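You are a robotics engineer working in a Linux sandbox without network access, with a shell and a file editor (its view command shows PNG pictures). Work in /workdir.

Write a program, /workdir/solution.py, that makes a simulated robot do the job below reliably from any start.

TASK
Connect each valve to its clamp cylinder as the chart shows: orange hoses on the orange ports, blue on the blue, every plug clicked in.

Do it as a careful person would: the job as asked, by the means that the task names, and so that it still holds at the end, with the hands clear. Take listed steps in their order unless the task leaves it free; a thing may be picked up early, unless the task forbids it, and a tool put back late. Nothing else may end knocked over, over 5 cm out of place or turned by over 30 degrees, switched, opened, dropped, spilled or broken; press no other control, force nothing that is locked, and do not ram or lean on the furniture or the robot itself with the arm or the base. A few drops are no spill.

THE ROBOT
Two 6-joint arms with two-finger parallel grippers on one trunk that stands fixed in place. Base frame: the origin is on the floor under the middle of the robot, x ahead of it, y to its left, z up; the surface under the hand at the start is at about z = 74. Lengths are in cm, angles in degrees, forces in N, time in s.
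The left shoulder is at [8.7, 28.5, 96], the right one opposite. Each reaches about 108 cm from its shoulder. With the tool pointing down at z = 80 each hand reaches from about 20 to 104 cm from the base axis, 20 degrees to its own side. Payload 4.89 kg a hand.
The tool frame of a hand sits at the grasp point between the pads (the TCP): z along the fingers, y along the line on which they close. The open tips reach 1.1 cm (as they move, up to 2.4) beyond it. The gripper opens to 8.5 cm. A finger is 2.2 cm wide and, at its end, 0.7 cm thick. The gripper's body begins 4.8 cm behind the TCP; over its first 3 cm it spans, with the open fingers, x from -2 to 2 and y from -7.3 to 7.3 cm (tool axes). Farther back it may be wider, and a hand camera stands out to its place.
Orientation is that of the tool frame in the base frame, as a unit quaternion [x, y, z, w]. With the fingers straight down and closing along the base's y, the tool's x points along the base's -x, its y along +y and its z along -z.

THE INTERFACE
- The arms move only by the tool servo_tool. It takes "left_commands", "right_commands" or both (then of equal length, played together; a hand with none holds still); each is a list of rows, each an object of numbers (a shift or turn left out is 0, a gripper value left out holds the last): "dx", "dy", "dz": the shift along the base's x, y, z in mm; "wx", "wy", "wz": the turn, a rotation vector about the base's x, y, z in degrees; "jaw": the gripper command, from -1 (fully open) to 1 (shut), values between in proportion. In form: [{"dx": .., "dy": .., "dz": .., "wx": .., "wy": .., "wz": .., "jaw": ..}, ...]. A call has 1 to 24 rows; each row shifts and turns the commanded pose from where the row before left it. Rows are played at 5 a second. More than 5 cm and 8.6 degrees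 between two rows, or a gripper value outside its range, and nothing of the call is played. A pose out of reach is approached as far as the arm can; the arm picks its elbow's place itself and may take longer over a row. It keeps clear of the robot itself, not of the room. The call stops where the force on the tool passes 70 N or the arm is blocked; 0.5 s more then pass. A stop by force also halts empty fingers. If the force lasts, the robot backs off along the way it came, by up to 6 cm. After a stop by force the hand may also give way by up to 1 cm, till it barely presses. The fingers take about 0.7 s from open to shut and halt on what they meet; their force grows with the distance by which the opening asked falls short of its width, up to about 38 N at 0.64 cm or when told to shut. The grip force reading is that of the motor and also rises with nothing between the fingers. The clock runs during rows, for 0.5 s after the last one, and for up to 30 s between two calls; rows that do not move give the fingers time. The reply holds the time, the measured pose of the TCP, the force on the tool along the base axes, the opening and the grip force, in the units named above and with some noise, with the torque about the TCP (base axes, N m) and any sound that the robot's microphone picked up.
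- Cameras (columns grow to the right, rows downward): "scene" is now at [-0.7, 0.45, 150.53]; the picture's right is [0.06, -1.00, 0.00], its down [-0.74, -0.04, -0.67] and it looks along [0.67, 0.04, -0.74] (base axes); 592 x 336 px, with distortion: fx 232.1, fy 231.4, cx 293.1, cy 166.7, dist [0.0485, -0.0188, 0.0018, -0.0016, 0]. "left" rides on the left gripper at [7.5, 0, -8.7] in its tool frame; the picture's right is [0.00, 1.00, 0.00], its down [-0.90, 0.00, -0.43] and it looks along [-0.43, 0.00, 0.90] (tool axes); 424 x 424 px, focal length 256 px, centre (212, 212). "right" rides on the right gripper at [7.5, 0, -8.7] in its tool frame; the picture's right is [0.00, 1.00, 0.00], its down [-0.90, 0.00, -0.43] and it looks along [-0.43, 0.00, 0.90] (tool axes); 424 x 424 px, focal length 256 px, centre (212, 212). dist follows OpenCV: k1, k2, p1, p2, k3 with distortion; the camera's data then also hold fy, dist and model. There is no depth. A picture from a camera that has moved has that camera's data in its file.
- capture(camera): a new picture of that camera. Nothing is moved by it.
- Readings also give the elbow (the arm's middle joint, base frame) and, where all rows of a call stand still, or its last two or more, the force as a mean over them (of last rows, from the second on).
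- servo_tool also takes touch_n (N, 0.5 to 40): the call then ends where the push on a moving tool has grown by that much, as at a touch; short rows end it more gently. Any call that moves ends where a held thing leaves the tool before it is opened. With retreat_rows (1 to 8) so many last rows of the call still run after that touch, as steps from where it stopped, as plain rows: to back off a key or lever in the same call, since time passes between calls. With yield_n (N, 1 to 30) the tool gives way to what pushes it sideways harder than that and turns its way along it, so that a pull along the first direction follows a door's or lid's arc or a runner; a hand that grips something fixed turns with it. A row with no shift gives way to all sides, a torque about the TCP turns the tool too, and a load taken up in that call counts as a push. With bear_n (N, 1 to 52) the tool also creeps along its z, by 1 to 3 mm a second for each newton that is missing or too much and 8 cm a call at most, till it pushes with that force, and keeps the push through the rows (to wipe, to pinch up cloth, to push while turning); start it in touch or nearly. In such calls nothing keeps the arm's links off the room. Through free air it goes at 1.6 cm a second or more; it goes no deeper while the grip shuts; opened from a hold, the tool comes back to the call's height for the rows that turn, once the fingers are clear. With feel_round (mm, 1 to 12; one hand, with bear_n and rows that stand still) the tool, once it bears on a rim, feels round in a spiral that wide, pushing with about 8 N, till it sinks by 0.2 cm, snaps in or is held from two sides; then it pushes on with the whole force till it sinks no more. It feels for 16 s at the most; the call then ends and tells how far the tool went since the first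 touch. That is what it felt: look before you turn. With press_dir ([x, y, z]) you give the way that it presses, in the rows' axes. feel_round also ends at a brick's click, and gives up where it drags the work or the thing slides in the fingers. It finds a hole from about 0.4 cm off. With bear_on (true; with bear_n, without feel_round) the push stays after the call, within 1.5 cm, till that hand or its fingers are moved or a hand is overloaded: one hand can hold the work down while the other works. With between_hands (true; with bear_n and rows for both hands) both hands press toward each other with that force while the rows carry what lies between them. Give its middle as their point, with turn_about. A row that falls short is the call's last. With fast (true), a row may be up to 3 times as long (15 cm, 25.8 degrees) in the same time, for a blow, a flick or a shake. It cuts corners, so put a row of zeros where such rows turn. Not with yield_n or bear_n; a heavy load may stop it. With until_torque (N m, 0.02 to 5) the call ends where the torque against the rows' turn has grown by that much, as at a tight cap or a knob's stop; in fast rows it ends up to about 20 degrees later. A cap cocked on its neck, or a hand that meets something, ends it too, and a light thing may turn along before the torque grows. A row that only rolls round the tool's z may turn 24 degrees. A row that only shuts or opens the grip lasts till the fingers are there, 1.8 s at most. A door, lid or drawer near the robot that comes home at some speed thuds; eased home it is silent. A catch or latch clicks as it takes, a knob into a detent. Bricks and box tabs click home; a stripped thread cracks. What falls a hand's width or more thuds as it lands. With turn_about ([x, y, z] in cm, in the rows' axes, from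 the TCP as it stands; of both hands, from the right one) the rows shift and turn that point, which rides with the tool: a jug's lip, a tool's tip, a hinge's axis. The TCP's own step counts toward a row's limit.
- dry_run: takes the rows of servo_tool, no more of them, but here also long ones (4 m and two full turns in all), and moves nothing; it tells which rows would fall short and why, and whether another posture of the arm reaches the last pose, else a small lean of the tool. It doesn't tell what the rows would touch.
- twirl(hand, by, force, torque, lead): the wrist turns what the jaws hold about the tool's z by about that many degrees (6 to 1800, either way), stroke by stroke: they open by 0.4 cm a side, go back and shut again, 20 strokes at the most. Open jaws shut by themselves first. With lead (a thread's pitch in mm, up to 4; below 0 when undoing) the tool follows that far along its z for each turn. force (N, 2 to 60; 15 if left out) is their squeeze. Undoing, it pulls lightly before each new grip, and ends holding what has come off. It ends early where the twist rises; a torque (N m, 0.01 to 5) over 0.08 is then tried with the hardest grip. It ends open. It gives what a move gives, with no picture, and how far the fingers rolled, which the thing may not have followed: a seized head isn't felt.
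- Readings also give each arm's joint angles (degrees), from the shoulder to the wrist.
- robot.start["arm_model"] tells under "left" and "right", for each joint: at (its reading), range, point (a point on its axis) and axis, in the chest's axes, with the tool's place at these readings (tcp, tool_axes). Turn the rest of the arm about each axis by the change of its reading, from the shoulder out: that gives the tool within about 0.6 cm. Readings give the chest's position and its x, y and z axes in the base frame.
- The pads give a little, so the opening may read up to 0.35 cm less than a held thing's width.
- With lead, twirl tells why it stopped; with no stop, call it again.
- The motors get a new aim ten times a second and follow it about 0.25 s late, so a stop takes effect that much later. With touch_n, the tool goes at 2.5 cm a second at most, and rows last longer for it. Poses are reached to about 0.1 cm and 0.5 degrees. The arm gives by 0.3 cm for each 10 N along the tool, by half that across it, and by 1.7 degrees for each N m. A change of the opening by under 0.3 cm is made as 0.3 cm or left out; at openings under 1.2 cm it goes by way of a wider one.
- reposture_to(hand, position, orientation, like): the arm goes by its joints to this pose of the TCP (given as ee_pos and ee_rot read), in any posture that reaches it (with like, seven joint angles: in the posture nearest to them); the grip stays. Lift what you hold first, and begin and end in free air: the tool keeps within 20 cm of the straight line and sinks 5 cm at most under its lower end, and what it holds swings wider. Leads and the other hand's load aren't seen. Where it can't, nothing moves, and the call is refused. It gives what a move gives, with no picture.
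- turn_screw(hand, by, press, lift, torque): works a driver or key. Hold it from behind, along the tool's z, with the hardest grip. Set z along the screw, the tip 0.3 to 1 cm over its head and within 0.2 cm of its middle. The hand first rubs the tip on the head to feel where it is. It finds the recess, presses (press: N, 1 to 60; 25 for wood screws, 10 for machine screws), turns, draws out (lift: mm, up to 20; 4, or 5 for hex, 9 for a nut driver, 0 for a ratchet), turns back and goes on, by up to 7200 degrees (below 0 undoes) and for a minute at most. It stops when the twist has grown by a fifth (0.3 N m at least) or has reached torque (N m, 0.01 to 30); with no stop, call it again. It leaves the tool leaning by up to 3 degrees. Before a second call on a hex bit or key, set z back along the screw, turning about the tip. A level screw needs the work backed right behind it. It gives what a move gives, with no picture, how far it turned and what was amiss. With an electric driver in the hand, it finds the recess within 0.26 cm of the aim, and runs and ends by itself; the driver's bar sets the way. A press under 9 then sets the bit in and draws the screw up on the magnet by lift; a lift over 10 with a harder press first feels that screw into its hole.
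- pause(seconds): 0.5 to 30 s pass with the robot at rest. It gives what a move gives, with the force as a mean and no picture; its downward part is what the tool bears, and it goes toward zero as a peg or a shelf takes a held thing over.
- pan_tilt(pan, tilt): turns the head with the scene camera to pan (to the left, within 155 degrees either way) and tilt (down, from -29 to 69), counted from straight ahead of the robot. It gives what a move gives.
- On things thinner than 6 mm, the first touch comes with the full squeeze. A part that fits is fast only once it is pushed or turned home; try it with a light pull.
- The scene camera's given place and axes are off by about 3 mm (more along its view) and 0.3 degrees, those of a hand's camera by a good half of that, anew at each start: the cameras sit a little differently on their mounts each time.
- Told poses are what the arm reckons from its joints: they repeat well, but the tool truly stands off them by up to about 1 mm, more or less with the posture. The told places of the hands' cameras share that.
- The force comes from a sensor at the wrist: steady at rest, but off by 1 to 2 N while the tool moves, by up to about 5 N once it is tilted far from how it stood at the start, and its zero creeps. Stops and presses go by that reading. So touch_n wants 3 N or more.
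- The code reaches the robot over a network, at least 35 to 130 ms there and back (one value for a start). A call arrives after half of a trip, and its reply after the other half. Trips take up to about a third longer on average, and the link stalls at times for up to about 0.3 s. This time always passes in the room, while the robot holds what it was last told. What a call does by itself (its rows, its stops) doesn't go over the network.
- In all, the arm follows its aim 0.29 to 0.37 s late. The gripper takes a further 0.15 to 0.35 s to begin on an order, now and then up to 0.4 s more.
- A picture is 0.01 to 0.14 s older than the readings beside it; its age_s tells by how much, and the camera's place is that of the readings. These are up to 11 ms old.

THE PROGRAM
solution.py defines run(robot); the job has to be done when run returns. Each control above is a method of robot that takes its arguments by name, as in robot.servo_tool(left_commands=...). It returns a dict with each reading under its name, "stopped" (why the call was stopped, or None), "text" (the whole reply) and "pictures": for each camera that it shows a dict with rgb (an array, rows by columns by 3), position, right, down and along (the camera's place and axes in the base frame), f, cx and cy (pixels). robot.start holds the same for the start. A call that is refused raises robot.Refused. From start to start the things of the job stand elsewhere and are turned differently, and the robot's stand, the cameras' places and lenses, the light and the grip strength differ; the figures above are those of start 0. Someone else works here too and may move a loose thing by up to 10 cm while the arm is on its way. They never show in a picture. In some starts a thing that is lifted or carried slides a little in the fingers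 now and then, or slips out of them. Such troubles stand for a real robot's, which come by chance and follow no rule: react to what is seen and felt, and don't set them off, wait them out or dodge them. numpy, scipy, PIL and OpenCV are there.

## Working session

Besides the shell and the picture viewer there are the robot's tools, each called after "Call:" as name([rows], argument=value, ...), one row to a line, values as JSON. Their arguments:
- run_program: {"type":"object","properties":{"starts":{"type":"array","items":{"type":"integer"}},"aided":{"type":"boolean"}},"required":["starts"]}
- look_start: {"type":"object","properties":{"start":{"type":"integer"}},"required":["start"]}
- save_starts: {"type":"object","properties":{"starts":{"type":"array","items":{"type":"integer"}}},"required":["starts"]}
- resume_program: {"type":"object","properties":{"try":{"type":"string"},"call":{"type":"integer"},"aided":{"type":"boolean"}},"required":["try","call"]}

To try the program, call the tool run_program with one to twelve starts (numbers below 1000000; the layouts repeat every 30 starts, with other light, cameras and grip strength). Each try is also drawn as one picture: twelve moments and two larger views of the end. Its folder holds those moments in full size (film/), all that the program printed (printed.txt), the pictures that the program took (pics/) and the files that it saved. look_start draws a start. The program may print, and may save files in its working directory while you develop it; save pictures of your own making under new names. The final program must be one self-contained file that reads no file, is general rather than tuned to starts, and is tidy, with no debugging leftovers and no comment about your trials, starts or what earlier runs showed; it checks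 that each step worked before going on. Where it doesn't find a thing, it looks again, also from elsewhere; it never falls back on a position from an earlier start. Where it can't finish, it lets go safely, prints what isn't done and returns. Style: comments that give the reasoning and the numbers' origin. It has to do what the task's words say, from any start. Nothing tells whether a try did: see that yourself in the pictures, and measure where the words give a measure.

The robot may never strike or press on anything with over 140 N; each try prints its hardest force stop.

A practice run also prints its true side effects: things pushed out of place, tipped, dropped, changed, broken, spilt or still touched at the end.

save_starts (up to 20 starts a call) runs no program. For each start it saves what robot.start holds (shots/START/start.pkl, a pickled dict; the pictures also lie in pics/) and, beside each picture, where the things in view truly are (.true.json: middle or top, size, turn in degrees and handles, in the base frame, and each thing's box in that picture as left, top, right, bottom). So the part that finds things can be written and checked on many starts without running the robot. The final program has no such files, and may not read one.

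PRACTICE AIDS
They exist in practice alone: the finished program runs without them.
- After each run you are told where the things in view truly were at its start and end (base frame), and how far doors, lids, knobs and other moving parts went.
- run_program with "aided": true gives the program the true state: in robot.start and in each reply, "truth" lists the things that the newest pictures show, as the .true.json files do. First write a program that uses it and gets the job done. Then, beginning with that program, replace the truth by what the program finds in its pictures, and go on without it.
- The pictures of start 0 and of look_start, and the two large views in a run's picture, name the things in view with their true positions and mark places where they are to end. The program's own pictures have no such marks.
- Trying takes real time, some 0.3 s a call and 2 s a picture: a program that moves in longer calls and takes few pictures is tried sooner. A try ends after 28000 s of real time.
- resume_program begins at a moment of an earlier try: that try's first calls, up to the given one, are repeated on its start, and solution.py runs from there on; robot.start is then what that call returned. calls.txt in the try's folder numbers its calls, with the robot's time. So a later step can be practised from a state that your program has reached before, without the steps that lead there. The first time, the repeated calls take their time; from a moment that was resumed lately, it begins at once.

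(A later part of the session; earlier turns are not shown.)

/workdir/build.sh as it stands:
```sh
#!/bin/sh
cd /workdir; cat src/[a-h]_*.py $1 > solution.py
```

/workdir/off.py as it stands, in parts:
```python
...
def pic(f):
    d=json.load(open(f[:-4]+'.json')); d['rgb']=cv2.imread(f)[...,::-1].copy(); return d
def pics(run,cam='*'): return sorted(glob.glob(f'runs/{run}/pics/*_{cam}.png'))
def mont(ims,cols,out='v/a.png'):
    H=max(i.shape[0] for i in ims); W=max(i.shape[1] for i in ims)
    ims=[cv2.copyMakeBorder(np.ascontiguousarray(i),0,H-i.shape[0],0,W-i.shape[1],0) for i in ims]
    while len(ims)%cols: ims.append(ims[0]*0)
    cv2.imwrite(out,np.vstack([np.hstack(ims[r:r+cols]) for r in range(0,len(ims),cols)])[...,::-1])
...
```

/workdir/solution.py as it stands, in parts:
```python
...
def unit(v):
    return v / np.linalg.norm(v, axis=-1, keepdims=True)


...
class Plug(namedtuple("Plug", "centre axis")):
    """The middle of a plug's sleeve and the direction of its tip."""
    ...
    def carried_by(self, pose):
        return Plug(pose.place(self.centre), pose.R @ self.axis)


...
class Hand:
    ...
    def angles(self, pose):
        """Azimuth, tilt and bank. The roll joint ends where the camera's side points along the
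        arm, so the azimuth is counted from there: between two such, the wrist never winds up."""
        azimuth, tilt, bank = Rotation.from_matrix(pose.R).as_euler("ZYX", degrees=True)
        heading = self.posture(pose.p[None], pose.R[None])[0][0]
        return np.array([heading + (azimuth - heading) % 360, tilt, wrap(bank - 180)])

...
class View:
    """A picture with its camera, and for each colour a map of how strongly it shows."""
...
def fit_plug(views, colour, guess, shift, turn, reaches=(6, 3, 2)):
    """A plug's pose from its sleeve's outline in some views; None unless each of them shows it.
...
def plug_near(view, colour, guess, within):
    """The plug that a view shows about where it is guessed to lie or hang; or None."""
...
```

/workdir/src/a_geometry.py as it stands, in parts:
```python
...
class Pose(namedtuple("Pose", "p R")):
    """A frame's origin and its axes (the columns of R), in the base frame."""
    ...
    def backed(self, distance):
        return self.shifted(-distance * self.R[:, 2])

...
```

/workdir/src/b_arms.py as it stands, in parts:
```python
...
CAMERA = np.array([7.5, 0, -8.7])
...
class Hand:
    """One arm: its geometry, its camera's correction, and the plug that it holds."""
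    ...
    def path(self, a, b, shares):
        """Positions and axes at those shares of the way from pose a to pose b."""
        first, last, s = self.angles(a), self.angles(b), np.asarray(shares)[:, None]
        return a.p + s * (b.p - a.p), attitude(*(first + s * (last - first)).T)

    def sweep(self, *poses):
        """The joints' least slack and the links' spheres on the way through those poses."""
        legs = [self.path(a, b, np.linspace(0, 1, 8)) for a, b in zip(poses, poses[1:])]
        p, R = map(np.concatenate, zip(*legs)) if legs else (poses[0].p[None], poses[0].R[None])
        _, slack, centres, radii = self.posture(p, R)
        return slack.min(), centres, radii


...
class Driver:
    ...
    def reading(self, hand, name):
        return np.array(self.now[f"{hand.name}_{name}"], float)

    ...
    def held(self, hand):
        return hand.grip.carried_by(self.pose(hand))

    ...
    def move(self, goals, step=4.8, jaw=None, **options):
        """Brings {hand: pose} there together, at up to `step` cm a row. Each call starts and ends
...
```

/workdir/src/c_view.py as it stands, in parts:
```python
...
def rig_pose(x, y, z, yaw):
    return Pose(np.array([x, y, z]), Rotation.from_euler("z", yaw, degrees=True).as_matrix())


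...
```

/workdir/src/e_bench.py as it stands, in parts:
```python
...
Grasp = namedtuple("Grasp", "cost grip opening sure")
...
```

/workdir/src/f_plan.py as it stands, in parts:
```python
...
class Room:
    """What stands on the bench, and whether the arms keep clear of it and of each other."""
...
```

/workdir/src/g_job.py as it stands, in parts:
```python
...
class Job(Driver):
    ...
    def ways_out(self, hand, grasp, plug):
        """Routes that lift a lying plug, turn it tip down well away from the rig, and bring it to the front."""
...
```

View /workdir/v/a.png

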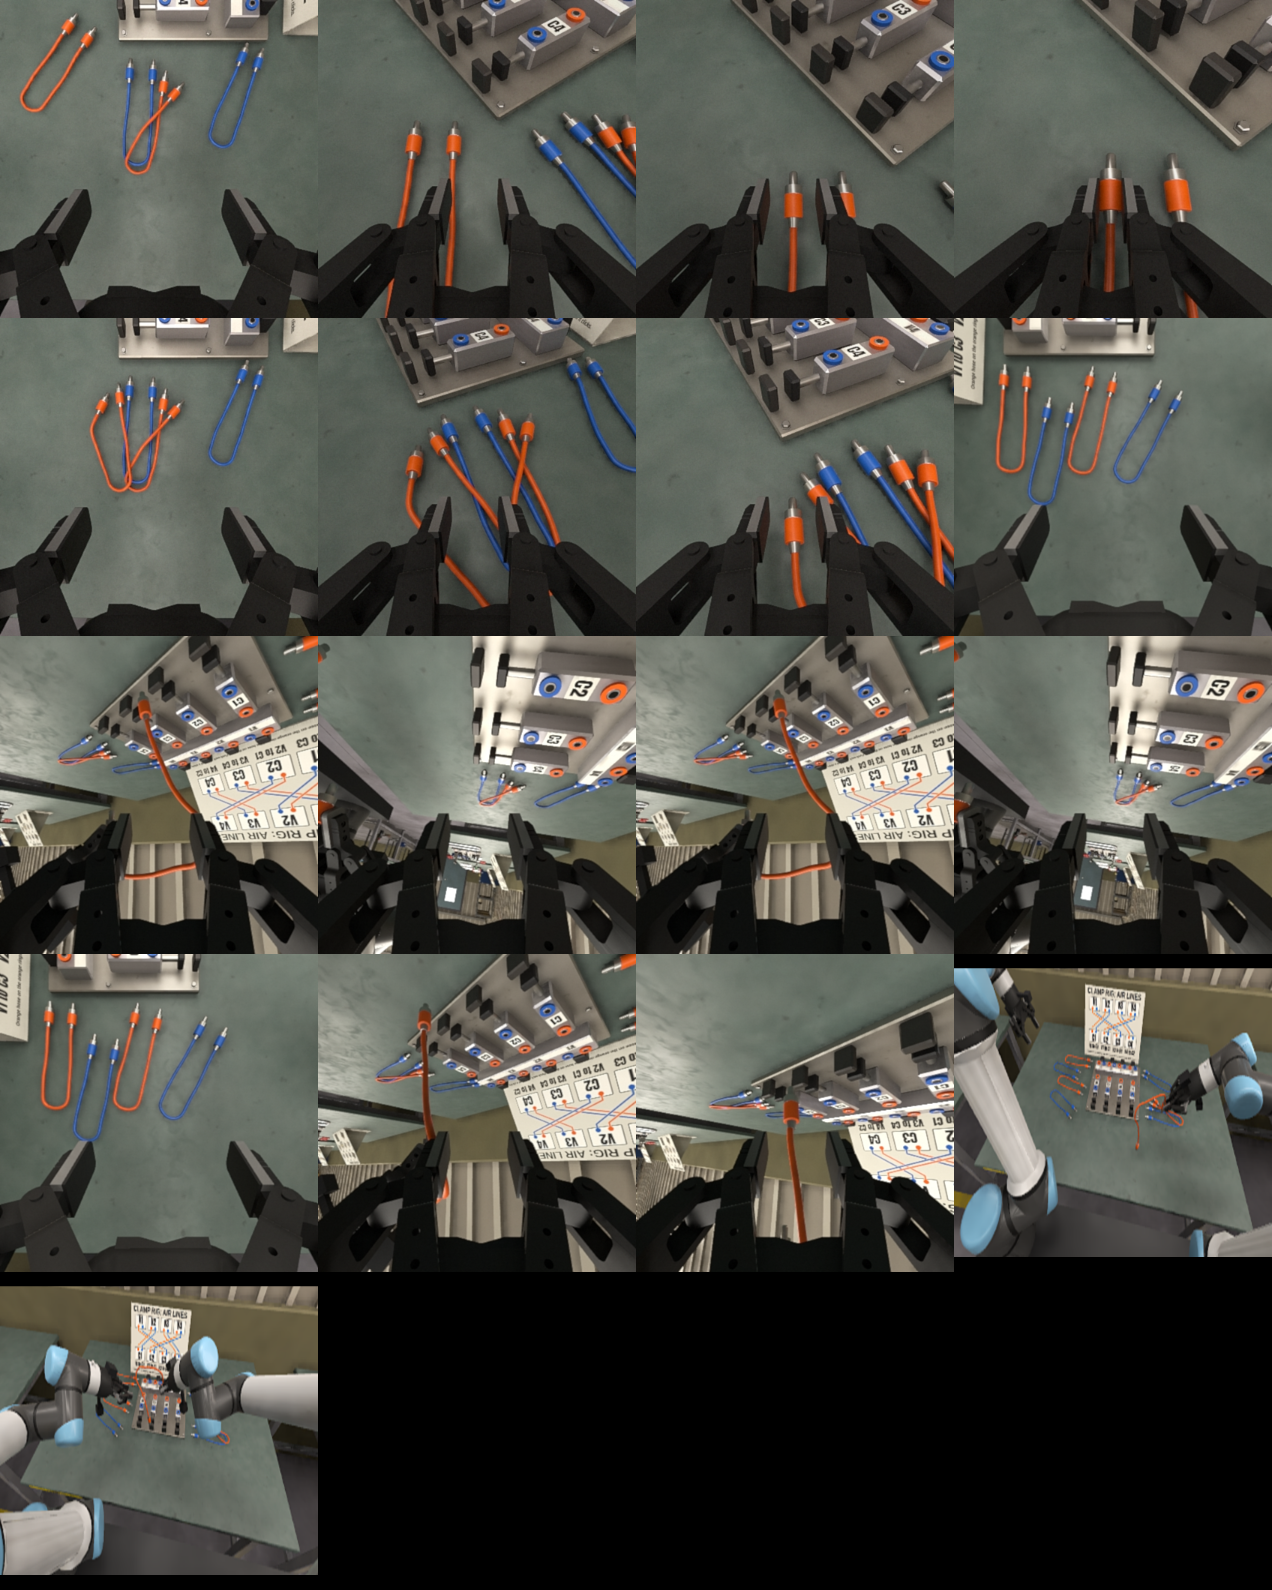

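```bash
cd /workdir && python3 - <<'E'
from off import *
def after(run,n,cam): return [f for f in pics(run,cam) if int(os.path.basename(f).split('_')[0])>n]
print(ls:=[os.path.basename(f) for f in pics('018_start27')[-22:]]); print([os.path.basename(f) for f in pics('018_start3')[-18:]])
fs=pics('018_start27')[-18:]; fs=[fs[i] for i in (0,3,4,5,6,9,12,13)]+pics('018_start3')[-15:-11]
fs=[f for f in fs]
mont([cv2.resize(cv2.imread(f)[...,::-1],(318,318)) for f in fs],4)
E
ls runs/018_start9/film runs/018_start27/film
```

```text
['315_left.png', '317_left.png', '322_left.png', '326_left.png', '327_right.png', '347_left.png', '348_right.png', '350_right.png', '352_right.png', '357_right.png', '364_left.png', '373_left.png', '382_left.png', '390_left.png', '406_left.png', '407_right.png', '409_right.png', '411_right.png', '415_right.png', '422_left.png', '430_left.png', '439_left.png']
['487_left.png', '491_left.png', '492_right.png', '536_left.png', '538_left.png', '549_left.png', '551_left.png', '561_left.png', '563_left.png', '573_left.png', '576_left.png', '592_left.png', '593_right.png', '595_right.png', '597_right.png', '601_right.png', '610_left.png', '612_left.png']
runs/018_start27/film:
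00_0s.png
01_39s.png
02_67s.png
03_103s.png
04_148s.png
05_188s.png
06_269s.png
07_338s.png
08_467s.png
09_644s.png
10_716s.png
11_815s.png

runs/018_start9/film:
00_0s.png
01_21s.png
02_33s.png
03_51s.png
04_63s.png
05_85s.png
06_100s.png
07_122s.png
08_139s.png
09_165s.png
10_186s.png
11_207s.png
```

View /workdir/v/a.png

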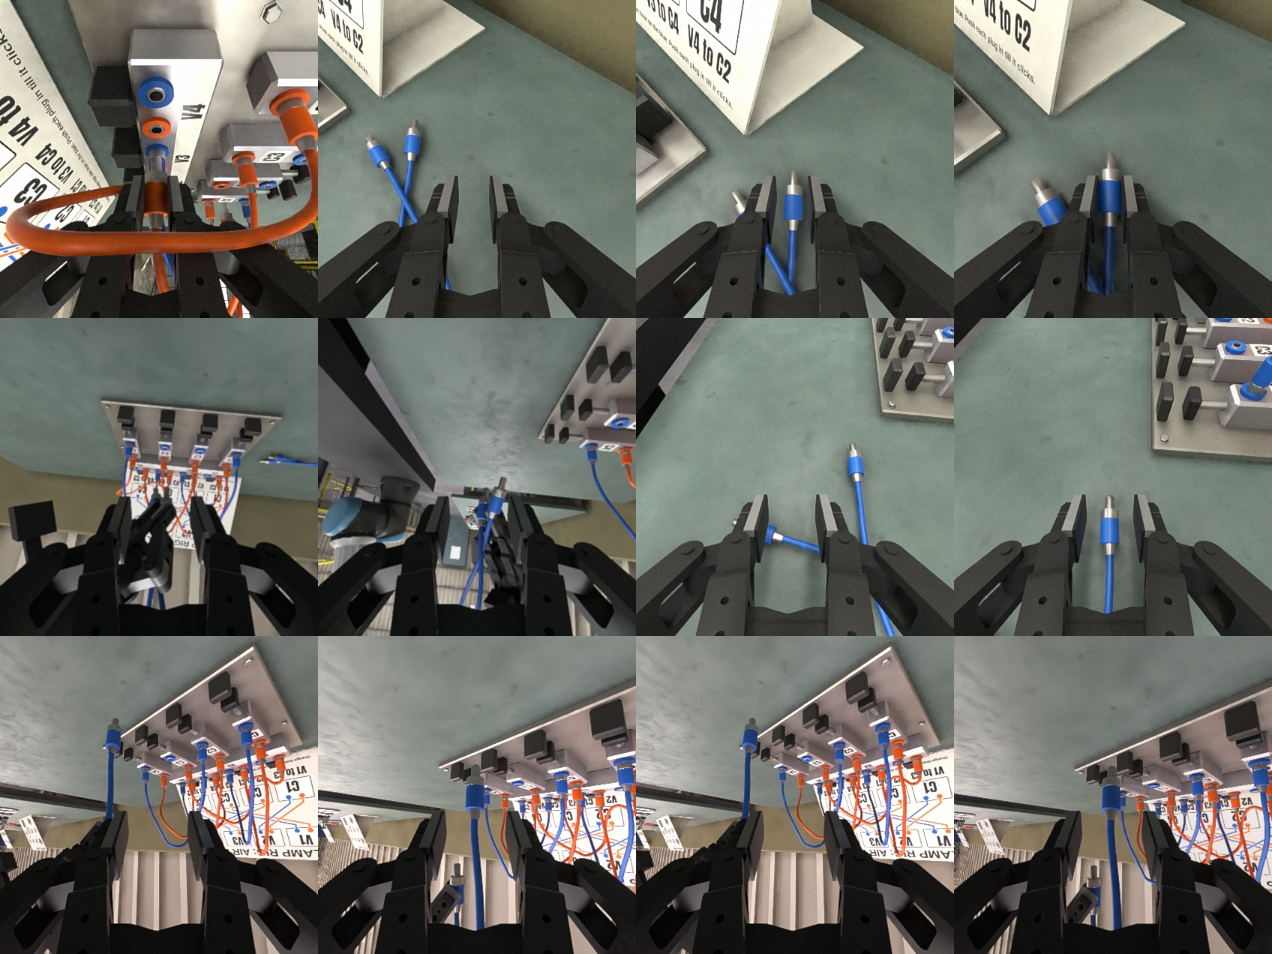

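```bash
cd /workdir && python3 - <<'E'
from off import *
ims=[]
for f in ['018_start9/film/03_51s','018_start9/film/04_63s','018_start9/film/05_85s','018_start9/film/11_207s','018_start27/film/09_644s','018_start27/film/11_815s']:
    im=cv2.imread(f'runs/{f}.png')[...,::-1]; ims.append(cv2.resize(im[110:310,200:440],(420,350),interpolation=cv2.INTER_CUBIC))
mont(ims,3)
from solution import *
g=Plug(np.array([39.45,-2.62,86.]),unit(np.array([.11,-.11,-.99])))
for a,b in ((536,538),(549,551),(610,612)):
    v=[View(pic(f'runs/018_start3/pics/{k}_left.png')) for k in (a,b)]
    p=plug_near(v[0],1,g,6); q=plug_near(v[1],1,p,2.0); print(p,q,plug_near(v[1],1,p,6.0))
    if q: print(fit_plug(v,1,q,.7,15,(8,4,2,2)))
E
```

```text
Plug(centre=array([40.65, -1.39, 85.27]), axis=array([ 0.12, -0.16, -0.98])) Plug(centre=array([40.75, -1.34, 85.47]), axis=array([ 0.13, -0.14, -0.98])) Plug(centre=array([40.75, -1.34, 85.47]), axis=array([ 0.13, -0.14, -0.98]))
None
Plug(centre=array([40.67, -1.41, 85.24]), axis=array([ 0.12, -0.15, -0.98])) None None
Plug(centre=array([40.56, -1.77, 85.62]), axis=array([ 0.11, -0.12, -0.99])) None None
```

View /workdir/v/a.png

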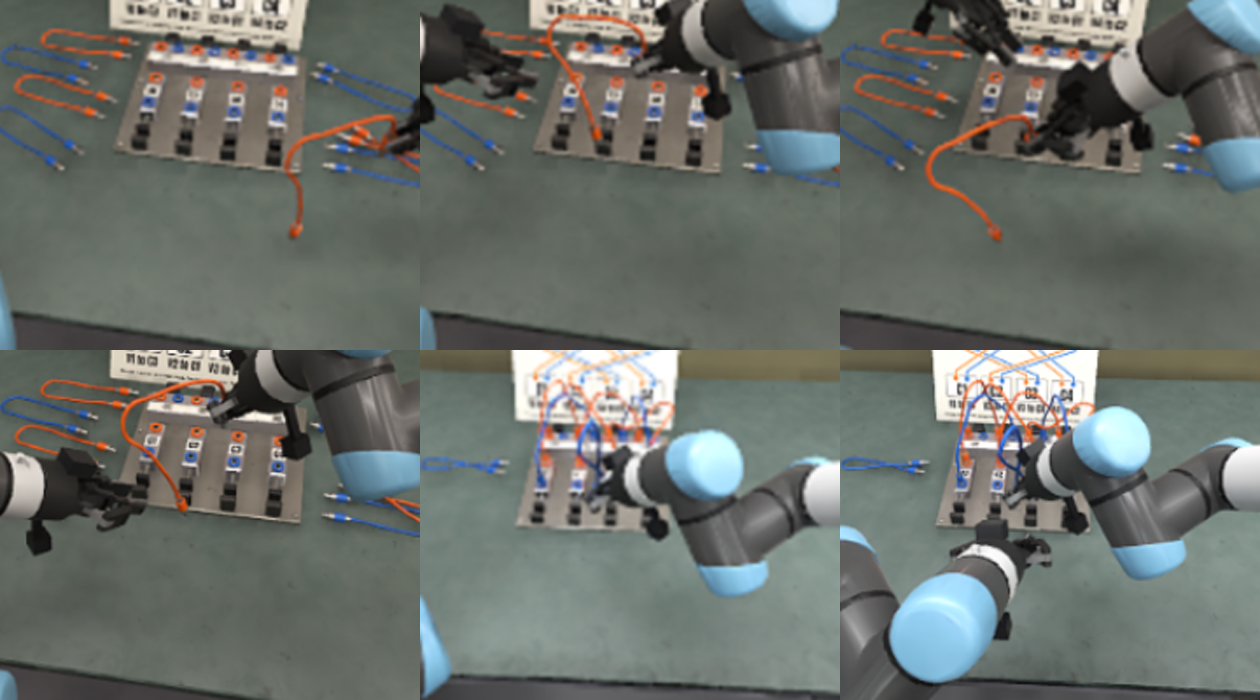

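```bash
cd /workdir && sed -n 18,34p runs/018_start9/calls.txt; cat > x2.py <<'E'

def run(robot):
    import pickle
    class R:
        start=dict(robot.start)
    j=Job.__new__(Job); j.robot=robot; j.sounds=[]
    j.now=robot.pause(seconds=0.5)
    st=ST
    j.left,j.right=j.hands=[Hand(n,st) for n in ("left","right")]
    j.room=Room(rig_pose(85.43,9.95,79,0)); h=j.right
    g=Plug(np.array([-.46,0,1.97]),unit(np.array([.67,0,.74]))); h.grip=g
    way=j.ways_out(h,Grasp(0,g,3.2,True),j.held(h))
    def look():
        r=robot.capture(camera="scene"); t=r["truth"]; t=t["things"] if isinstance(t,dict) else t
        print(j.held(h).centre.round(1),j.held(h).axis.round(2),j.reading(h,"wrist_force"),[np.round(x["centre"],1).tolist() for x in t[:3]])
    look()
    for pose,n in zip(way[0],(2,6,2)):
        a=j.pose(h); p,R=h.path(a,pose,np.linspace(0,1,n+1)[1:])
        for q in zip(p,R):
            j.move({h:Pose(*q)}); look()
E
python3 - <<'E'
import pickle,json
s=pickle.load(open('/workdir/shots/9/start.pkl','rb'))
import numpy as np
d={k:s[k] for k in ('arm_model','chest position')}
open('/workdir/x2.py','a').write('ST='+json.dumps(d,default=lambda o:np.asarray(o).tolist())+'\n')
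E
./build.sh x2.py
```

```text
18 36.7 s servo_tool
19 38.2 s servo_tool
20 38.2 s capture
21 39.8 s servo_tool
22 43.5 s servo_tool
23 47.2 s servo_tool
24 51.3 s servo_tool
25 53.9 s servo_tool
26 57.8 s servo_tool
27 61.5 s servo_tool
28 61.6 s capture
29 63.0 s servo_tool
30 64.7 s servo_tool
31 65.8 s servo_tool
32 69.5 s servo_tool
33 73.2 s servo_tool
34 75.9 s servo_tool
```

Call:
resume_program(try="018_start9", call=20, aided=true)

```text
start 9: the program crashed; ended at 38 s after 0 calls; force stops 0; side effects: orange hose a is still touched; picture: runs/019_start9/film.png
truly, at the start (base frame, cm): orange air hose middle [40.8, -14.1, 74.4]; orange hose plug middle [45.3, -3.8, 74.8], turned -35.0 degrees; orange hose plug middle [49.0, -6.5, 74.8], turned -35.0 degrees; blue air hose middle [57.8, 45.0, 74.4]; blue hose plug middle [50.7, 36.3, 74.8], turned 152.0 degrees; blue hose plug middle [54.7, 34.2, 74.8], turned 152.0 degrees; orange air hose middle [68.2, 43.0, 74.4]; orange hose plug middle [63.3, 32.8, 74.8], turned 166.0 degrees; orange hose plug middle [67.8, 31.7, 74.8], turned 166.0 degrees; blue air hose middle [58.9, -24.3, 74.4]; blue hose plug middle [57.3, -13.2, 74.8], turned -3.0 degrees; blue hose plug middle [61.9, -13.4, 74.8], turned -3.0 degrees; orange air hose middle [61.0, -26.4, 74.8]; orange hose plug middle [64.1, -15.8, 75.0], turned 171.0 degrees; orange hose plug middle [66.5, -17.5, 74.8], turned 140.0 degrees; blue air hose middle [76.4, 49.1, 74.4]
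truly, at the end (base frame, cm): orange air hose middle [40.8, -14.1, 74.4]; orange hose plug middle [45.3, -3.8, 74.8], turned -35.0 degrees; orange hose plug middle [49.0, -6.5, 74.8], turned -35.0 degrees; blue air hose middle [57.8, 45.0, 74.4]; blue hose plug middle [50.7, 36.3, 74.8], turned 152.0 degrees; blue hose plug middle [54.7, 34.2, 74.8], turned 152.0 degrees; orange air hose middle [68.2, 43.0, 74.4]; orange hose plug middle [63.3, 32.8, 74.8], turned 166.0 degrees; orange hose plug middle [67.8, 31.7, 74.8], turned 166.0 degrees; blue air hose middle [58.9, -24.3, 74.4]; blue hose plug middle [57.3, -13.2, 74.8], turned -3.0 degrees; blue hose plug middle [61.9, -13.4, 74.8], turned -3.0 degrees; orange air hose middle [61.0, -26.4, 74.8]; orange hose plug middle [64.1, -15.8, 75.0], turned 171.0 degrees; orange hose plug middle [66.5, -17.5, 74.8], turned 140.0 degrees; blue air hose middle [76.4, 49.1, 74.4]
zen runpy>", line 203, in _run_module_as_main
  File "<frozen runpy>", line 88, in _run_code
          ~~~~~~~~~~~~~~^^^^^^^^^^^^^^^
  File "<frozen runpy>", line 294, in run_path
  File "<frozen runpy>", line 98, in _run_module_code
  File "<frozen runpy>", line 88, in _run_code
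  File "solution.py", line 1266, in <module>
    ST={"arm_model": {"left": {"at": [-3.69, 5.36, 0.0, 106.2, 111.57, 89.98, -3.71], "range": [[-170.0, 170.0], [-95.0, 112.0], [0.0, 0.0], [2.0, 164.0], [-66.0, 273.0], [-170.0, 170.0], [-175.0, 175.0]], "point": [[6.0, 42.0, 0.0], [6.89, 28.23, 0.0], [6.89, 28.23, 0.0], [10.01, 41.56, 42.31], [46.39, 43.9, 27.91], [47.21, 31.23, 27.91], [57.19, 31.87, 17.91]], "axis": [[0.0, 0.0, -1.0], [-0.0643, 0.9979, 0.0], [0.0, 0.0, 0.0], [-0.0643, 0.9979, 0.0], [0.0643, -0.9979, 0.0], [0.9979, 0.0643, 0.0001], [-0.0001, 0.0004, 1.0]], "slides": [false, false, false, false, false, false, false], "tcp": [57.19, 31.86, 3.7], "tool_axes": [[-1.0, 0.0004, -0.0001], [0.0004, 1.0, -0.0004], [0.0001, -0.0004, -1.0]]}, "right": {"at": [21.09, 12.57, 0.0, 85.12, 97.69, 89.95, 21.04], "range": [[-170.0, 170.0], [-95.0, 112.0], [0.0, 0.0], [2.0, 164.0], [-66.0, 273.0], [-170.0, 170.0], [-175.0, 175.0]], "point": [[6.0, -42.0, 0.0], [1.03, -29.12, 0.0], [1.03, -29.12, 0.0], [14.38, -38.02, 41.48], [50.63, -24.04, 36.23], [46.05, -12.19, 36.23], [55.38, -8.58, 26.23]], "axis": [[0.0, 0.0, 1.0], [-0.3599, 0.933, 0.0], [0.0, 0.0, 0.0], [-0.3599, 0.933, 0.0], [0.3599, -0.933, 0.0], [-0.933, -0.3599, 0.0001], [-0.0004, 0.0008, -1.0]], "slides": [false, false, false, false, false, false, false], "tcp": [55.37, -8.57, 12.02], "tool_axes": [[-1.0, -0.001, 0.0004], [-0.001, 1.0, 0.0008], [-0.0004, 0.0008, -1.0]]}}, "chest position": [-0.01, -0.0, 96.01]}
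                                                                                                                                                                                                                                                                                                                                                                                                                                                                                                                                                                ^^^^^
NameError: name 'false' is not defined. Did you mean: 'False'?
```

```bash
cd /workdir && sed -i 's/^ST=/false=False\nST=/' x2.py && ./build.sh x2.py && python3 -c "import solution"
```

```text
(no output)
```

Call:
resume_program(try="018_start9", call=20, aided=true)

```text
start 9: the program ran to its end; ended at 58 s after 22 calls; force stops 0; side effects: orange hose a is still touched; picture: runs/020_start9/film.png
truly, at the start (base frame, cm): orange air hose middle [40.8, -14.1, 74.4]; orange hose plug middle [45.3, -3.8, 74.8], turned -35.0 degrees; orange hose plug middle [49.0, -6.5, 74.8], turned -35.0 degrees; blue air hose middle [57.8, 45.0, 74.4]; blue hose plug middle [50.7, 36.3, 74.8], turned 152.0 degrees; blue hose plug middle [54.7, 34.2, 74.8], turned 152.0 degrees; orange air hose middle [68.2, 43.0, 74.4]; orange hose plug middle [63.3, 32.8, 74.8], turned 166.0 degrees; orange hose plug middle [67.8, 31.7, 74.8], turned 166.0 degrees; blue air hose middle [58.9, -24.3, 74.4]; blue hose plug middle [57.3, -13.2, 74.8], turned -3.0 degrees; blue hose plug middle [61.9, -13.4, 74.8], turned -3.0 degrees; orange air hose middle [61.0, -26.4, 74.8]; orange hose plug middle [64.1, -15.8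, 75.0], turned 171.0 degrees; orange hose plug middle [66.5, -17.5, 74.8], turned 140.0 degrees; blue air hose middle [76.4, 49.1, 74.4]
truly, at the end (base frame, cm): orange air hose middle [45.0, -14.6, 99.3]; orange hose plug middle [52.4, -16.1, 94.5], turned 179.0 degrees; orange hose plug middle [45.1, -14.7, 85.2], turned 176.0 degrees; blue air hose middle [57.8, 45.0, 74.4]; blue hose plug middle [50.7, 36.3, 74.8], turned 152.0 degrees; blue hose plug middle [54.7, 34.2, 74.8], turned 152.0 degrees; orange air hose middle [68.2, 43.0, 74.4]; orange hose plug middle [63.3, 32.8, 74.8], turned 166.0 degrees; orange hose plug middle [67.8, 31.7, 74.8], turned 166.0 degrees; blue air hose middle [59.1, -24.3, 74.4]; blue hose plug middle [57.4, -13.2, 74.8], turned -3.0 degrees; blue hose plug middle [62.0, -13.4, 74.8], turned -1.0 degrees; orange air hose middle [62.0, -26.5, 75.0]; orange hose plug middle [64.6, -15.9, 75.0], turned 174.0 degrees; orange hose plug middle [67.3, -17.2, 74.9], turned 141.0 degrees; blue air hose middle [76.4, 49.1, 74.4]
[44.7 -4.4 74.8] [0.57 0.82 0.01] [ 0.6  1.9 -0.4] [[40.8, -14.1, 74.4], [45.3, -3.8, 74.8], [49.0, -6.5, 74.8]]
[43.8 -5.7 79.7] [0.57 0.82 0.01] [ 1.4  1.9 -1.8] [[40.8, -14.9, 76.1], [44.4, -5.0, 79.8], [49.2, -6.7, 74.8]]
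[43.  -6.9 84.8] [0.57 0.82 0.01] [ 1.1  2.2 -1.6] [[39.1, -16.4, 80.7], [43.6, -6.2, 84.8], [47.3, -9.4, 75.1]]
[46.1 -9.6 86.2] [ 0.24  0.94 -0.25] [ 1.3  1.6 -0.3] [[45.5, -19.9, 82.5], [46.4, -8.8, 86.0], [48.5, -10.3, 75.2]]
[ 49.5 -12.3  87.8] [-0.1   0.86 -0.5 ] [-0.1  1.  -0.4] [[53.0, -23.0, 87.9], [49.5, -11.6, 87.4], [53.0, -17.8, 76.3]]
[ 53.3 -15.3  89.3] [-0.33  0.63 -0.7 ] [ 0.1  0.3 -0.2] [[60.1, -23.4, 89.2], [53.0, -14.8, 88.8], [57.2, -20.1, 76.3]]
[ 57.2 -17.9  91.3] [-0.38  0.33 -0.87] [-0.4  0.2 -0.9] [[67.0, -21.2, 91.5], [56.9, -17.7, 90.6], [65.5, -19.2, 77.1]]
[ 61.4 -20.1  93.1] [-0.24  0.09 -0.97] [-0.9  1.2 -1.5] [[69.1, -16.6, 95.7], [61.3, -20.1, 92.4], [66.8, -16.3, 81.7]]
[ 65.5 -22.1  95.2] [ 0.  0. -1.] [ 0.   1.8 -2.1] [[65.9, -14.8, 99.9], [65.5, -22.1, 94.5], [65.6, -14.6, 85.9]]
[ 59.3 -18.7  95.2] [ 0.  0. -1.] [ 1.3  1.2 -1.7] [[54.8, -12.8, 99.6], [59.3, -18.7, 94.5], [54.7, -12.9, 85.5]]
[ 52.4 -16.1  95.2] [ 0. -0. -1.] [ 1.4  1.4 -0.2] [[45.0, -14.6, 99.4], [52.4, -16.1, 94.5], [45.1, -14.7, 85.2]]
```

```bash
cd /workdir && python3 - <<'E'
s=open('x2.py').read()
a=s.index("    for pose,n in zip"); b=s.index("false=False")
s=s[:a]+'''    p0=j.play
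    def play(rows,**o):
        r=p0(rows,**o); look(); return r
    j.play=play
    for pose in way[0]: j.move({h:pose})
'''+s[b:]
open('x2.py','w').write(s)
E
./build.sh x2.py
```

```text
(no output)
```

Call:
resume_program(try="018_start9", call=20, aided=true)

```text
start 9: the program ran to its end; ended at 53 s after 10 calls; force stops 0; side effects: orange hose a is still touched; picture: runs/021_start9/film.png
truly, at the start (base frame, cm): orange air hose middle [40.8, -14.1, 74.4]; orange hose plug middle [45.3, -3.8, 74.8], turned -35.0 degrees; orange hose plug middle [49.0, -6.5, 74.8], turned -35.0 degrees; blue air hose middle [57.8, 45.0, 74.4]; blue hose plug middle [50.7, 36.3, 74.8], turned 152.0 degrees; blue hose plug middle [54.7, 34.2, 74.8], turned 152.0 degrees; orange air hose middle [68.2, 43.0, 74.4]; orange hose plug middle [63.3, 32.8, 74.8], turned 166.0 degrees; orange hose plug middle [67.8, 31.7, 74.8], turned 166.0 degrees; blue air hose middle [58.9, -24.3, 74.4]; blue hose plug middle [57.3, -13.2, 74.8], turned -3.0 degrees; blue hose plug middle [61.9, -13.4, 74.8], turned -3.0 degrees; orange air hose middle [61.0, -26.4, 74.8]; orange hose plug middle [64.1, -15.8, 75.0], turned 171.0 degrees; orange hose plug middle [66.5, -17.5, 74.8], turned 140.0 degrees; blue air hose middle [76.4, 49.1, 74.4]
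truly, at the end (base frame, cm): orange air hose middle [45.2, -13.8, 99.3]; orange hose plug middle [52.5, -16.1, 94.4], turned 180.0 degrees; orange hose plug middle [45.2, -14.2, 85.2], turned 174.0 degrees; blue air hose middle [57.8, 45.0, 74.4]; blue hose plug middle [50.7, 36.3, 74.8], turned 152.0 degrees; blue hose plug middle [54.7, 34.2, 74.8], turned 152.0 degrees; orange air hose middle [68.2, 43.0, 74.4]; orange hose plug middle [63.3, 32.8, 74.8], turned 166.0 degrees; orange hose plug middle [67.8, 31.7, 74.8], turned 166.0 degrees; blue air hose middle [59.1, -24.2, 74.4]; blue hose plug middle [57.6, -13.1, 74.8], turned -3.0 degrees; blue hose plug middle [61.9, -13.4, 74.8], turned -3.0 degrees; orange air hose middle [63.0, -26.5, 74.9]; orange hose plug middle [64.3, -15.9, 75.0], turned 180.0 degrees; orange hose plug middle [68.2, -17.0, 74.8], turned 145.0 degrees; blue air hose middle [76.4, 49.1, 74.4]
[44.7 -4.4 74.8] [0.57 0.82 0.01] [ 0.6  1.9 -0.4] [[40.8, -14.1, 74.4], [45.3, -3.8, 74.8], [49.0, -6.5, 74.8]]
[43.  -6.9 84.8] [0.57 0.82 0.01] [ 0.9  2.5 -2. ] [[38.8, -16.6, 80.8], [43.5, -6.3, 84.8], [47.1, -9.9, 75.1]]
[ 53.2 -15.2  89.5] [-0.33  0.63 -0.7 ] [-0.8  0.4 -0.6] [[60.0, -23.7, 89.2], [53.0, -14.7, 88.9], [57.0, -20.7, 76.3]]
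[ 65.4 -22.   95.2] [ 0.  0. -1.] [-0.4  1.8 -2.2] [[67.1, -14.7, 99.9], [65.4, -22.0, 94.5], [66.5, -14.2, 85.8]]
[ 52.5 -16.   95.2] [ 0. -0. -1.] [1.3 1.5 0.5] [[45.2, -13.9, 99.3], [52.5, -16.1, 94.4], [45.2, -14.2, 85.2]]
```

```bash
cd /workdir && sed -i 's/for pose in way\[0\]: j.move/for pose in way[1]: j.move/' x2.py && ./build.sh x2.py; python3 - <<'E'
from off import *
import pickle
from solution import *
h=Hand('right',ST); j=Job.__new__(Job); j.room=Room(rig_pose(85.43,9.95,79,0))
g=Plug(np.array([-.46,0,1.97]),unit(np.array([.67,0,.74]))); plug=Plug(np.array([44.77,-4.44,74.8]),unit(np.array([.57,.82,0])))
for w in j.ways_out(h,Grasp(0,g,3.2,True),plug):
    print([h.angles(p) for p in w])
    p,R=h.path(w[0],w[1],np.linspace(0,1,7)); print(np.array([np.r_[g.carried_by(Pose(*q)).centre,g.carried_by(Pose(*q)).axis] for q in zip(p,R)]))
E
```

```text
[array([ 55.2 , -47.84,   0.  ]), array([180.  ,  42.16,   0.  ]), array([270.  ,  42.16,   0.  ])]
[[ 43.06  -6.9   84.8    0.57   0.82  -0.  ]
 [ 46.13  -9.55  86.21   0.23   0.94  -0.26]
 [ 49.5  -12.42  87.74  -0.1    0.86  -0.5 ]
 [ 53.25 -15.27  89.42  -0.33   0.63  -0.71]
 [ 57.29 -17.89  91.23  -0.37   0.33  -0.87]
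 [ 61.43 -20.15  93.16  -0.24   0.09  -0.97]
 [ 65.43 -22.05  95.2   -0.     0.    -1.  ]]
[array([ 55.2 , -47.84,   0.  ]), array([270.  ,  42.16,   0.  ]), array([270.  ,  42.16,   0.  ])]
[[ 43.06  -6.9   84.8    0.57   0.82  -0.  ]
 [ 46.23  -9.81  86.21  -0.02   0.97  -0.26]
 [ 49.98 -13.    87.74  -0.52   0.69  -0.5 ]
 [ 54.26 -15.89  89.42  -0.67   0.21  -0.71]
 [ 58.57 -18.15  91.23  -0.47  -0.16  -0.87]
 [ 62.36 -20.01  93.16  -0.15  -0.21  -0.97]
 [ 65.43 -22.05  95.2   -0.     0.    -1.  ]]
```

Call:
resume_program(try="018_start9", call=20, aided=true)

```text
start 9: the program ran to its end; ended at 53 s after 10 calls; force stops 0; side effects: orange hose a is still touched; picture: runs/022_start9/film.png
truly, at the start (base frame, cm): orange air hose middle [40.8, -14.1, 74.4]; orange hose plug middle [45.3, -3.8, 74.8], turned -35.0 degrees; orange hose plug middle [49.0, -6.5, 74.8], turned -35.0 degrees; blue air hose middle [57.8, 45.0, 74.4]; blue hose plug middle [50.7, 36.3, 74.8], turned 152.0 degrees; blue hose plug middle [54.7, 34.2, 74.8], turned 152.0 degrees; orange air hose middle [68.2, 43.0, 74.4]; orange hose plug middle [63.3, 32.8, 74.8], turned 166.0 degrees; orange hose plug middle [67.8, 31.7, 74.8], turned 166.0 degrees; blue air hose middle [58.9, -24.3, 74.4]; blue hose plug middle [57.3, -13.2, 74.8], turned -3.0 degrees; blue hose plug middle [61.9, -13.4, 74.8], turned -3.0 degrees; orange air hose middle [61.0, -26.4, 74.8]; orange hose plug middle [64.1, -15.8, 75.0], turned 171.0 degrees; orange hose plug middle [66.5, -17.5, 74.8], turned 140.0 degrees; blue air hose middle [76.4, 49.1, 74.4]
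truly, at the end (base frame, cm): orange air hose middle [45.7, -12.9, 99.4]; orange hose plug middle [52.4, -16.1, 94.4], turned 179.0 degrees; orange hose plug middle [46.3, -13.6, 85.6], turned 169.0 degrees; blue air hose middle [57.8, 45.0, 74.4]; blue hose plug middle [50.7, 36.3, 74.8], turned 152.0 degrees; blue hose plug middle [54.7, 34.2, 74.8], turned 152.0 degrees; orange air hose middle [68.2, 43.0, 74.4]; orange hose plug middle [63.3, 32.8, 74.8], turned 166.0 degrees; orange hose plug middle [67.8, 31.7, 74.8], turned 166.0 degrees; blue air hose middle [59.0, -24.1, 74.4]; blue hose plug middle [57.9, -12.8, 74.8], turned -5.0 degrees; blue hose plug middle [61.9, -13.4, 74.8], turned -3.0 degrees; orange air hose middle [61.0, -26.4, 74.8]; orange hose plug middle [64.1, -15.8, 75.0], turned 170.0 degrees; orange hose plug middle [66.5, -17.5, 74.8], turned 140.0 degrees; blue air hose middle [76.4, 49.1, 74.4]
[44.7 -4.4 74.8] [0.57 0.82 0.01] [ 0.6  1.9 -0.4] [[40.8, -14.1, 74.4], [45.3, -3.8, 74.8], [49.0, -6.5, 74.8]]
[43.  -6.9 84.8] [0.57 0.82 0.01] [ 0.9  2.5 -2. ] [[38.8, -16.6, 80.8], [43.5, -6.3, 84.8], [47.1, -9.9, 75.1]]
[ 54.2 -15.9  89.4] [-0.68  0.22 -0.7 ] [-0.4  0.9 -0.2] [[64.0, -16.6, 87.9], [53.7, -15.7, 88.8], [56.9, -16.3, 76.2]]
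[ 65.5 -22.   95.2] [-0. -0. -1.] [ 0.2  1.4 -0.3] [[58.8, -19.1, 99.0], [65.5, -22.0, 94.4], [60.1, -20.0, 85.1]]
[ 52.4 -16.1  95.2] [ 0. -0. -1.] [ 1.3  1.3 -0.1] [[45.7, -12.8, 99.3], [52.4, -16.1, 94.4], [46.4, -13.6, 85.4]]
```

```bash
cd /workdir && cp solution.py /tmp/x2_full.py && cat > solution.py <<'E'
import numpy as np
def run(robot):
    r=robot.pause(seconds=0.5); print(r["right_ee_pos"],r["right_ee_rot"],r["right_finger_gap"])
    for c in ("scene","right"): robot.capture(camera=c)
E
```

```text
(no output)
```

Call:
resume_program(try="018_start9", call=23)

```text
start 9: the program ran to its end; ended at 48 s after 3 calls; force stops 0; side effects: orange hose a is still touched; picture: runs/023_start9/film.png
truly, at the start (base frame, cm): orange air hose middle [40.8, -14.1, 74.4]; orange hose plug middle [45.3, -3.8, 74.8], turned -35.0 degrees; orange hose plug middle [49.0, -6.5, 74.8], turned -35.0 degrees; blue air hose middle [57.8, 45.0, 74.4]; blue hose plug middle [50.7, 36.3, 74.8], turned 152.0 degrees; blue hose plug middle [54.7, 34.2, 74.8], turned 152.0 degrees; orange air hose middle [68.2, 43.0, 74.4]; orange hose plug middle [63.3, 32.8, 74.8], turned 166.0 degrees; orange hose plug middle [67.8, 31.7, 74.8], turned 166.0 degrees; blue air hose middle [58.9, -24.3, 74.4]; blue hose plug middle [57.3, -13.2, 74.8], turned -3.0 degrees; blue hose plug middle [61.9, -13.4, 74.8], turned -3.0 degrees; orange air hose middle [61.0, -26.4, 74.8]; orange hose plug middle [64.1, -15.8, 75.0], turned 171.0 degrees; orange hose plug middle [66.5, -17.5, 74.8], turned 140.0 degrees; blue air hose middle [76.4, 49.1, 74.4]
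truly, at the end (base frame, cm): orange air hose middle [63.7, -20.6, 91.1]; orange hose plug middle [59.9, -22.1, 94.5], turned 89.0 degrees; orange hose plug middle [56.5, -22.1, 76.5], turned -6.0 degrees; blue air hose middle [57.8, 45.0, 74.4]; blue hose plug middle [50.7, 36.3, 74.8], turned 152.0 degrees; blue hose plug middle [54.7, 34.2, 74.8], turned 152.0 degrees; orange air hose middle [68.2, 43.0, 74.4]; orange hose plug middle [63.3, 32.8, 74.8], turned 166.0 degrees; orange hose plug middle [67.8, 31.7, 74.8], turned 166.0 degrees; blue air hose middle [58.9, -24.3, 74.4]; blue hose plug middle [57.3, -13.2, 74.8], turned -3.0 degrees; blue hose plug middle [61.9, -13.4, 74.8], turned -3.0 degrees; orange air hose middle [61.0, -26.4, 74.8]; orange hose plug middle [64.1, -15.8, 75.0], turned 171.0 degrees; orange hose plug middle [66.5, -17.5, 74.9], turned 140.0 degrees; blue air hose middle [76.4, 49.1, 74.4]
[58.18, -22.11, 96.39] [0.0, 0.933, -0.001, 0.359] 1.6
```

```bash
cd /workdir && ./build.sh; ./lf 018_start16 360 470; ./lf 018_start12 795 835; cat > t17.py <<'E'
from off import *
import pickle
from solution import *
def posefrom(f):
    d=json.load(open(f[:-4]+'.json')); ax=np.array([d[k] for k in('right','down','along')])
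    loc=np.array([[0,1,0],[-.9033,0,-.429],[-.429,0,.9033]]); R=ax.T@loc
    return Pose(np.array(d['position'])-R@CAMERA,R)
st=pickle.load(open('shots/9/start.pkl','rb')); h=Hand('left',st)
p=posefrom('runs/018_start9/pics/115_left.png'); print(p.p,h.angles(p))
for d in (0,4,8,12): print(d,h.sweep(p.backed(d))[0], h.sweep(p.backed(d))[1][0,8:12].round())
E
python3 t17.py; tail -8 runs/018_start9/calls.txt
```

```text
 362.7 left {} | None | pop F [3.9 0.8 0.1] tip [-8.76 3.94 2.64]
 366.1 hand_over 
 366.1 -> ((45,270,315,2.73),[2],Plug[56.83 -3.58 86. ][ 0. 0.16 -0.99])
 372.3 let_go 
 384.6 right t5} | None | F [-0.3 2. 0. ] tcp [54.57 -4.92 86.04]
 386.3 grip right Plug[-0.13 -0. 1.61][0.64 0. 0.77] gap 1.60 seen None
 386.3 connect 
 396.9 grip left Plug[-0.15 -0. 1.53][0.64 0. 0.77] gap 1.60 seen None
 396.9 grip right Plug[-0.13 -0. 1.61][0.64 0. 0.77] gap 1.60 seen None
 396.9 plug_in left (2,105) port off [0.1 0.15 0.01]
 401.1 left t8} | r7 touch | F [ 3.9 -0.3 2.7] tip [ 0.15 5.58 -0.01]
 406.0 left t8} | r9 touch | F [ 3.4 -0.1 1.9] tip [ 0.25 5.23 -0.44]
 409.8 left t30} | r16 touch | F [ 2.9 -0.5 3.9] tip [ 0.23 5.24 -0.73]
 413.8 left wig | None | F [-3.1 3. 27.6] tip [ 0.22 5.34 -1.23]
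 416.9 TROUBLE in plug_in : a move ended early: out of reach
 416.9 recover 
 420.5 TROUBLE in recover : a move ended early: out of reach
 420.5 recover 
 421.9 hand_over 
 421.9 -> ((315,90,45,1.97),[2],Plug[56.83 3.42 86. ][-0. -0.16 -0.99])
 429.3 let_go 
 437.3 TROUBLE in take : the plug could not be measured
 437.3 recover 
 437.3 let_go 
 459.9 hand_over 
 459.9 -> ((315,90,45,1.97),[1],Plug[56.83 3.42 86. ][-0. -0.16 -0.99])
 798.1 left t8} | r8 touch | F [ 1. -1.4 -3. ] tip [-9.02 4.07 -0.64]
 801.9 left t30} | r15 touch | snap F [ 0.5 -3.2 -1.5] tip [-8.94 4.02 -1.47]
 801.9 SEAT left slant36 [-0.06 0.09 -1.42]
 801.9 plug_in right (6,270) port off [-0.01 0.11 -0.02]
 805.5 right t8} | r8 touch | F [ 0.4 0.3 -1.6] tip [-0.01 -9.14 -0.54]
 809.4 right t30} | r17 touch | snap F [-0.5 1.5 4.2] tip [ 0.01 -9.13 -1.34]
 809.4 SEAT right slant40 [-0.06 0.01 -1.32]
 809.4 let_go 
 814.8 TROUBLE in let_go : a move ended early: out of reach
 814.8 recover 
 814.8 let_go 
 820.2 TROUBLE in let_go : a move ended early: out of reach
 820.2 recover 
 820.2 let_go 
 832.0 pick 
 832.0 -> (Loose(Plug[71.05 12.91 74.77][ 0.17 -0.99 0. ],1,side1,w1,x0),left,Grasp(2.2,slant42,[-0.5 0. 1.97],2.1),[3])
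[44.85 17.42 89.95] [138.62  49.81   4.93]
0 -0.7795059186860556 [[ 32.  31. 106.]
 [ 24.  30. 100.]
 [ 23.  44. 100.]
 [ 14.  43. 138.]]
4 -4.116069280636026 [[ 30.  33. 108.]
 [ 22.  32. 103.]
 [ 19.  45. 103.]
 [  3.  41. 138.]]
8 -5.302616058519334 [[ 28.  36. 111.]
 [ 20.  33. 106.]
 [ 15.  45. 106.]
 [-10.  36. 135.]]
12 -3.133089008728433 [[ 26.  38. 113.]
 [ 18.  33. 111.]
 [ 11.  45. 111.]
 [-20.  27. 126.]]
87 199.9 s capture
88 201.7 s servo_tool
89 201.7 s capture
90 203.2 s servo_tool
91 204.7 s servo_tool
92 205.6 s servo_tool
93 206.5 s servo_tool
94 207.4 s servo_tool
```

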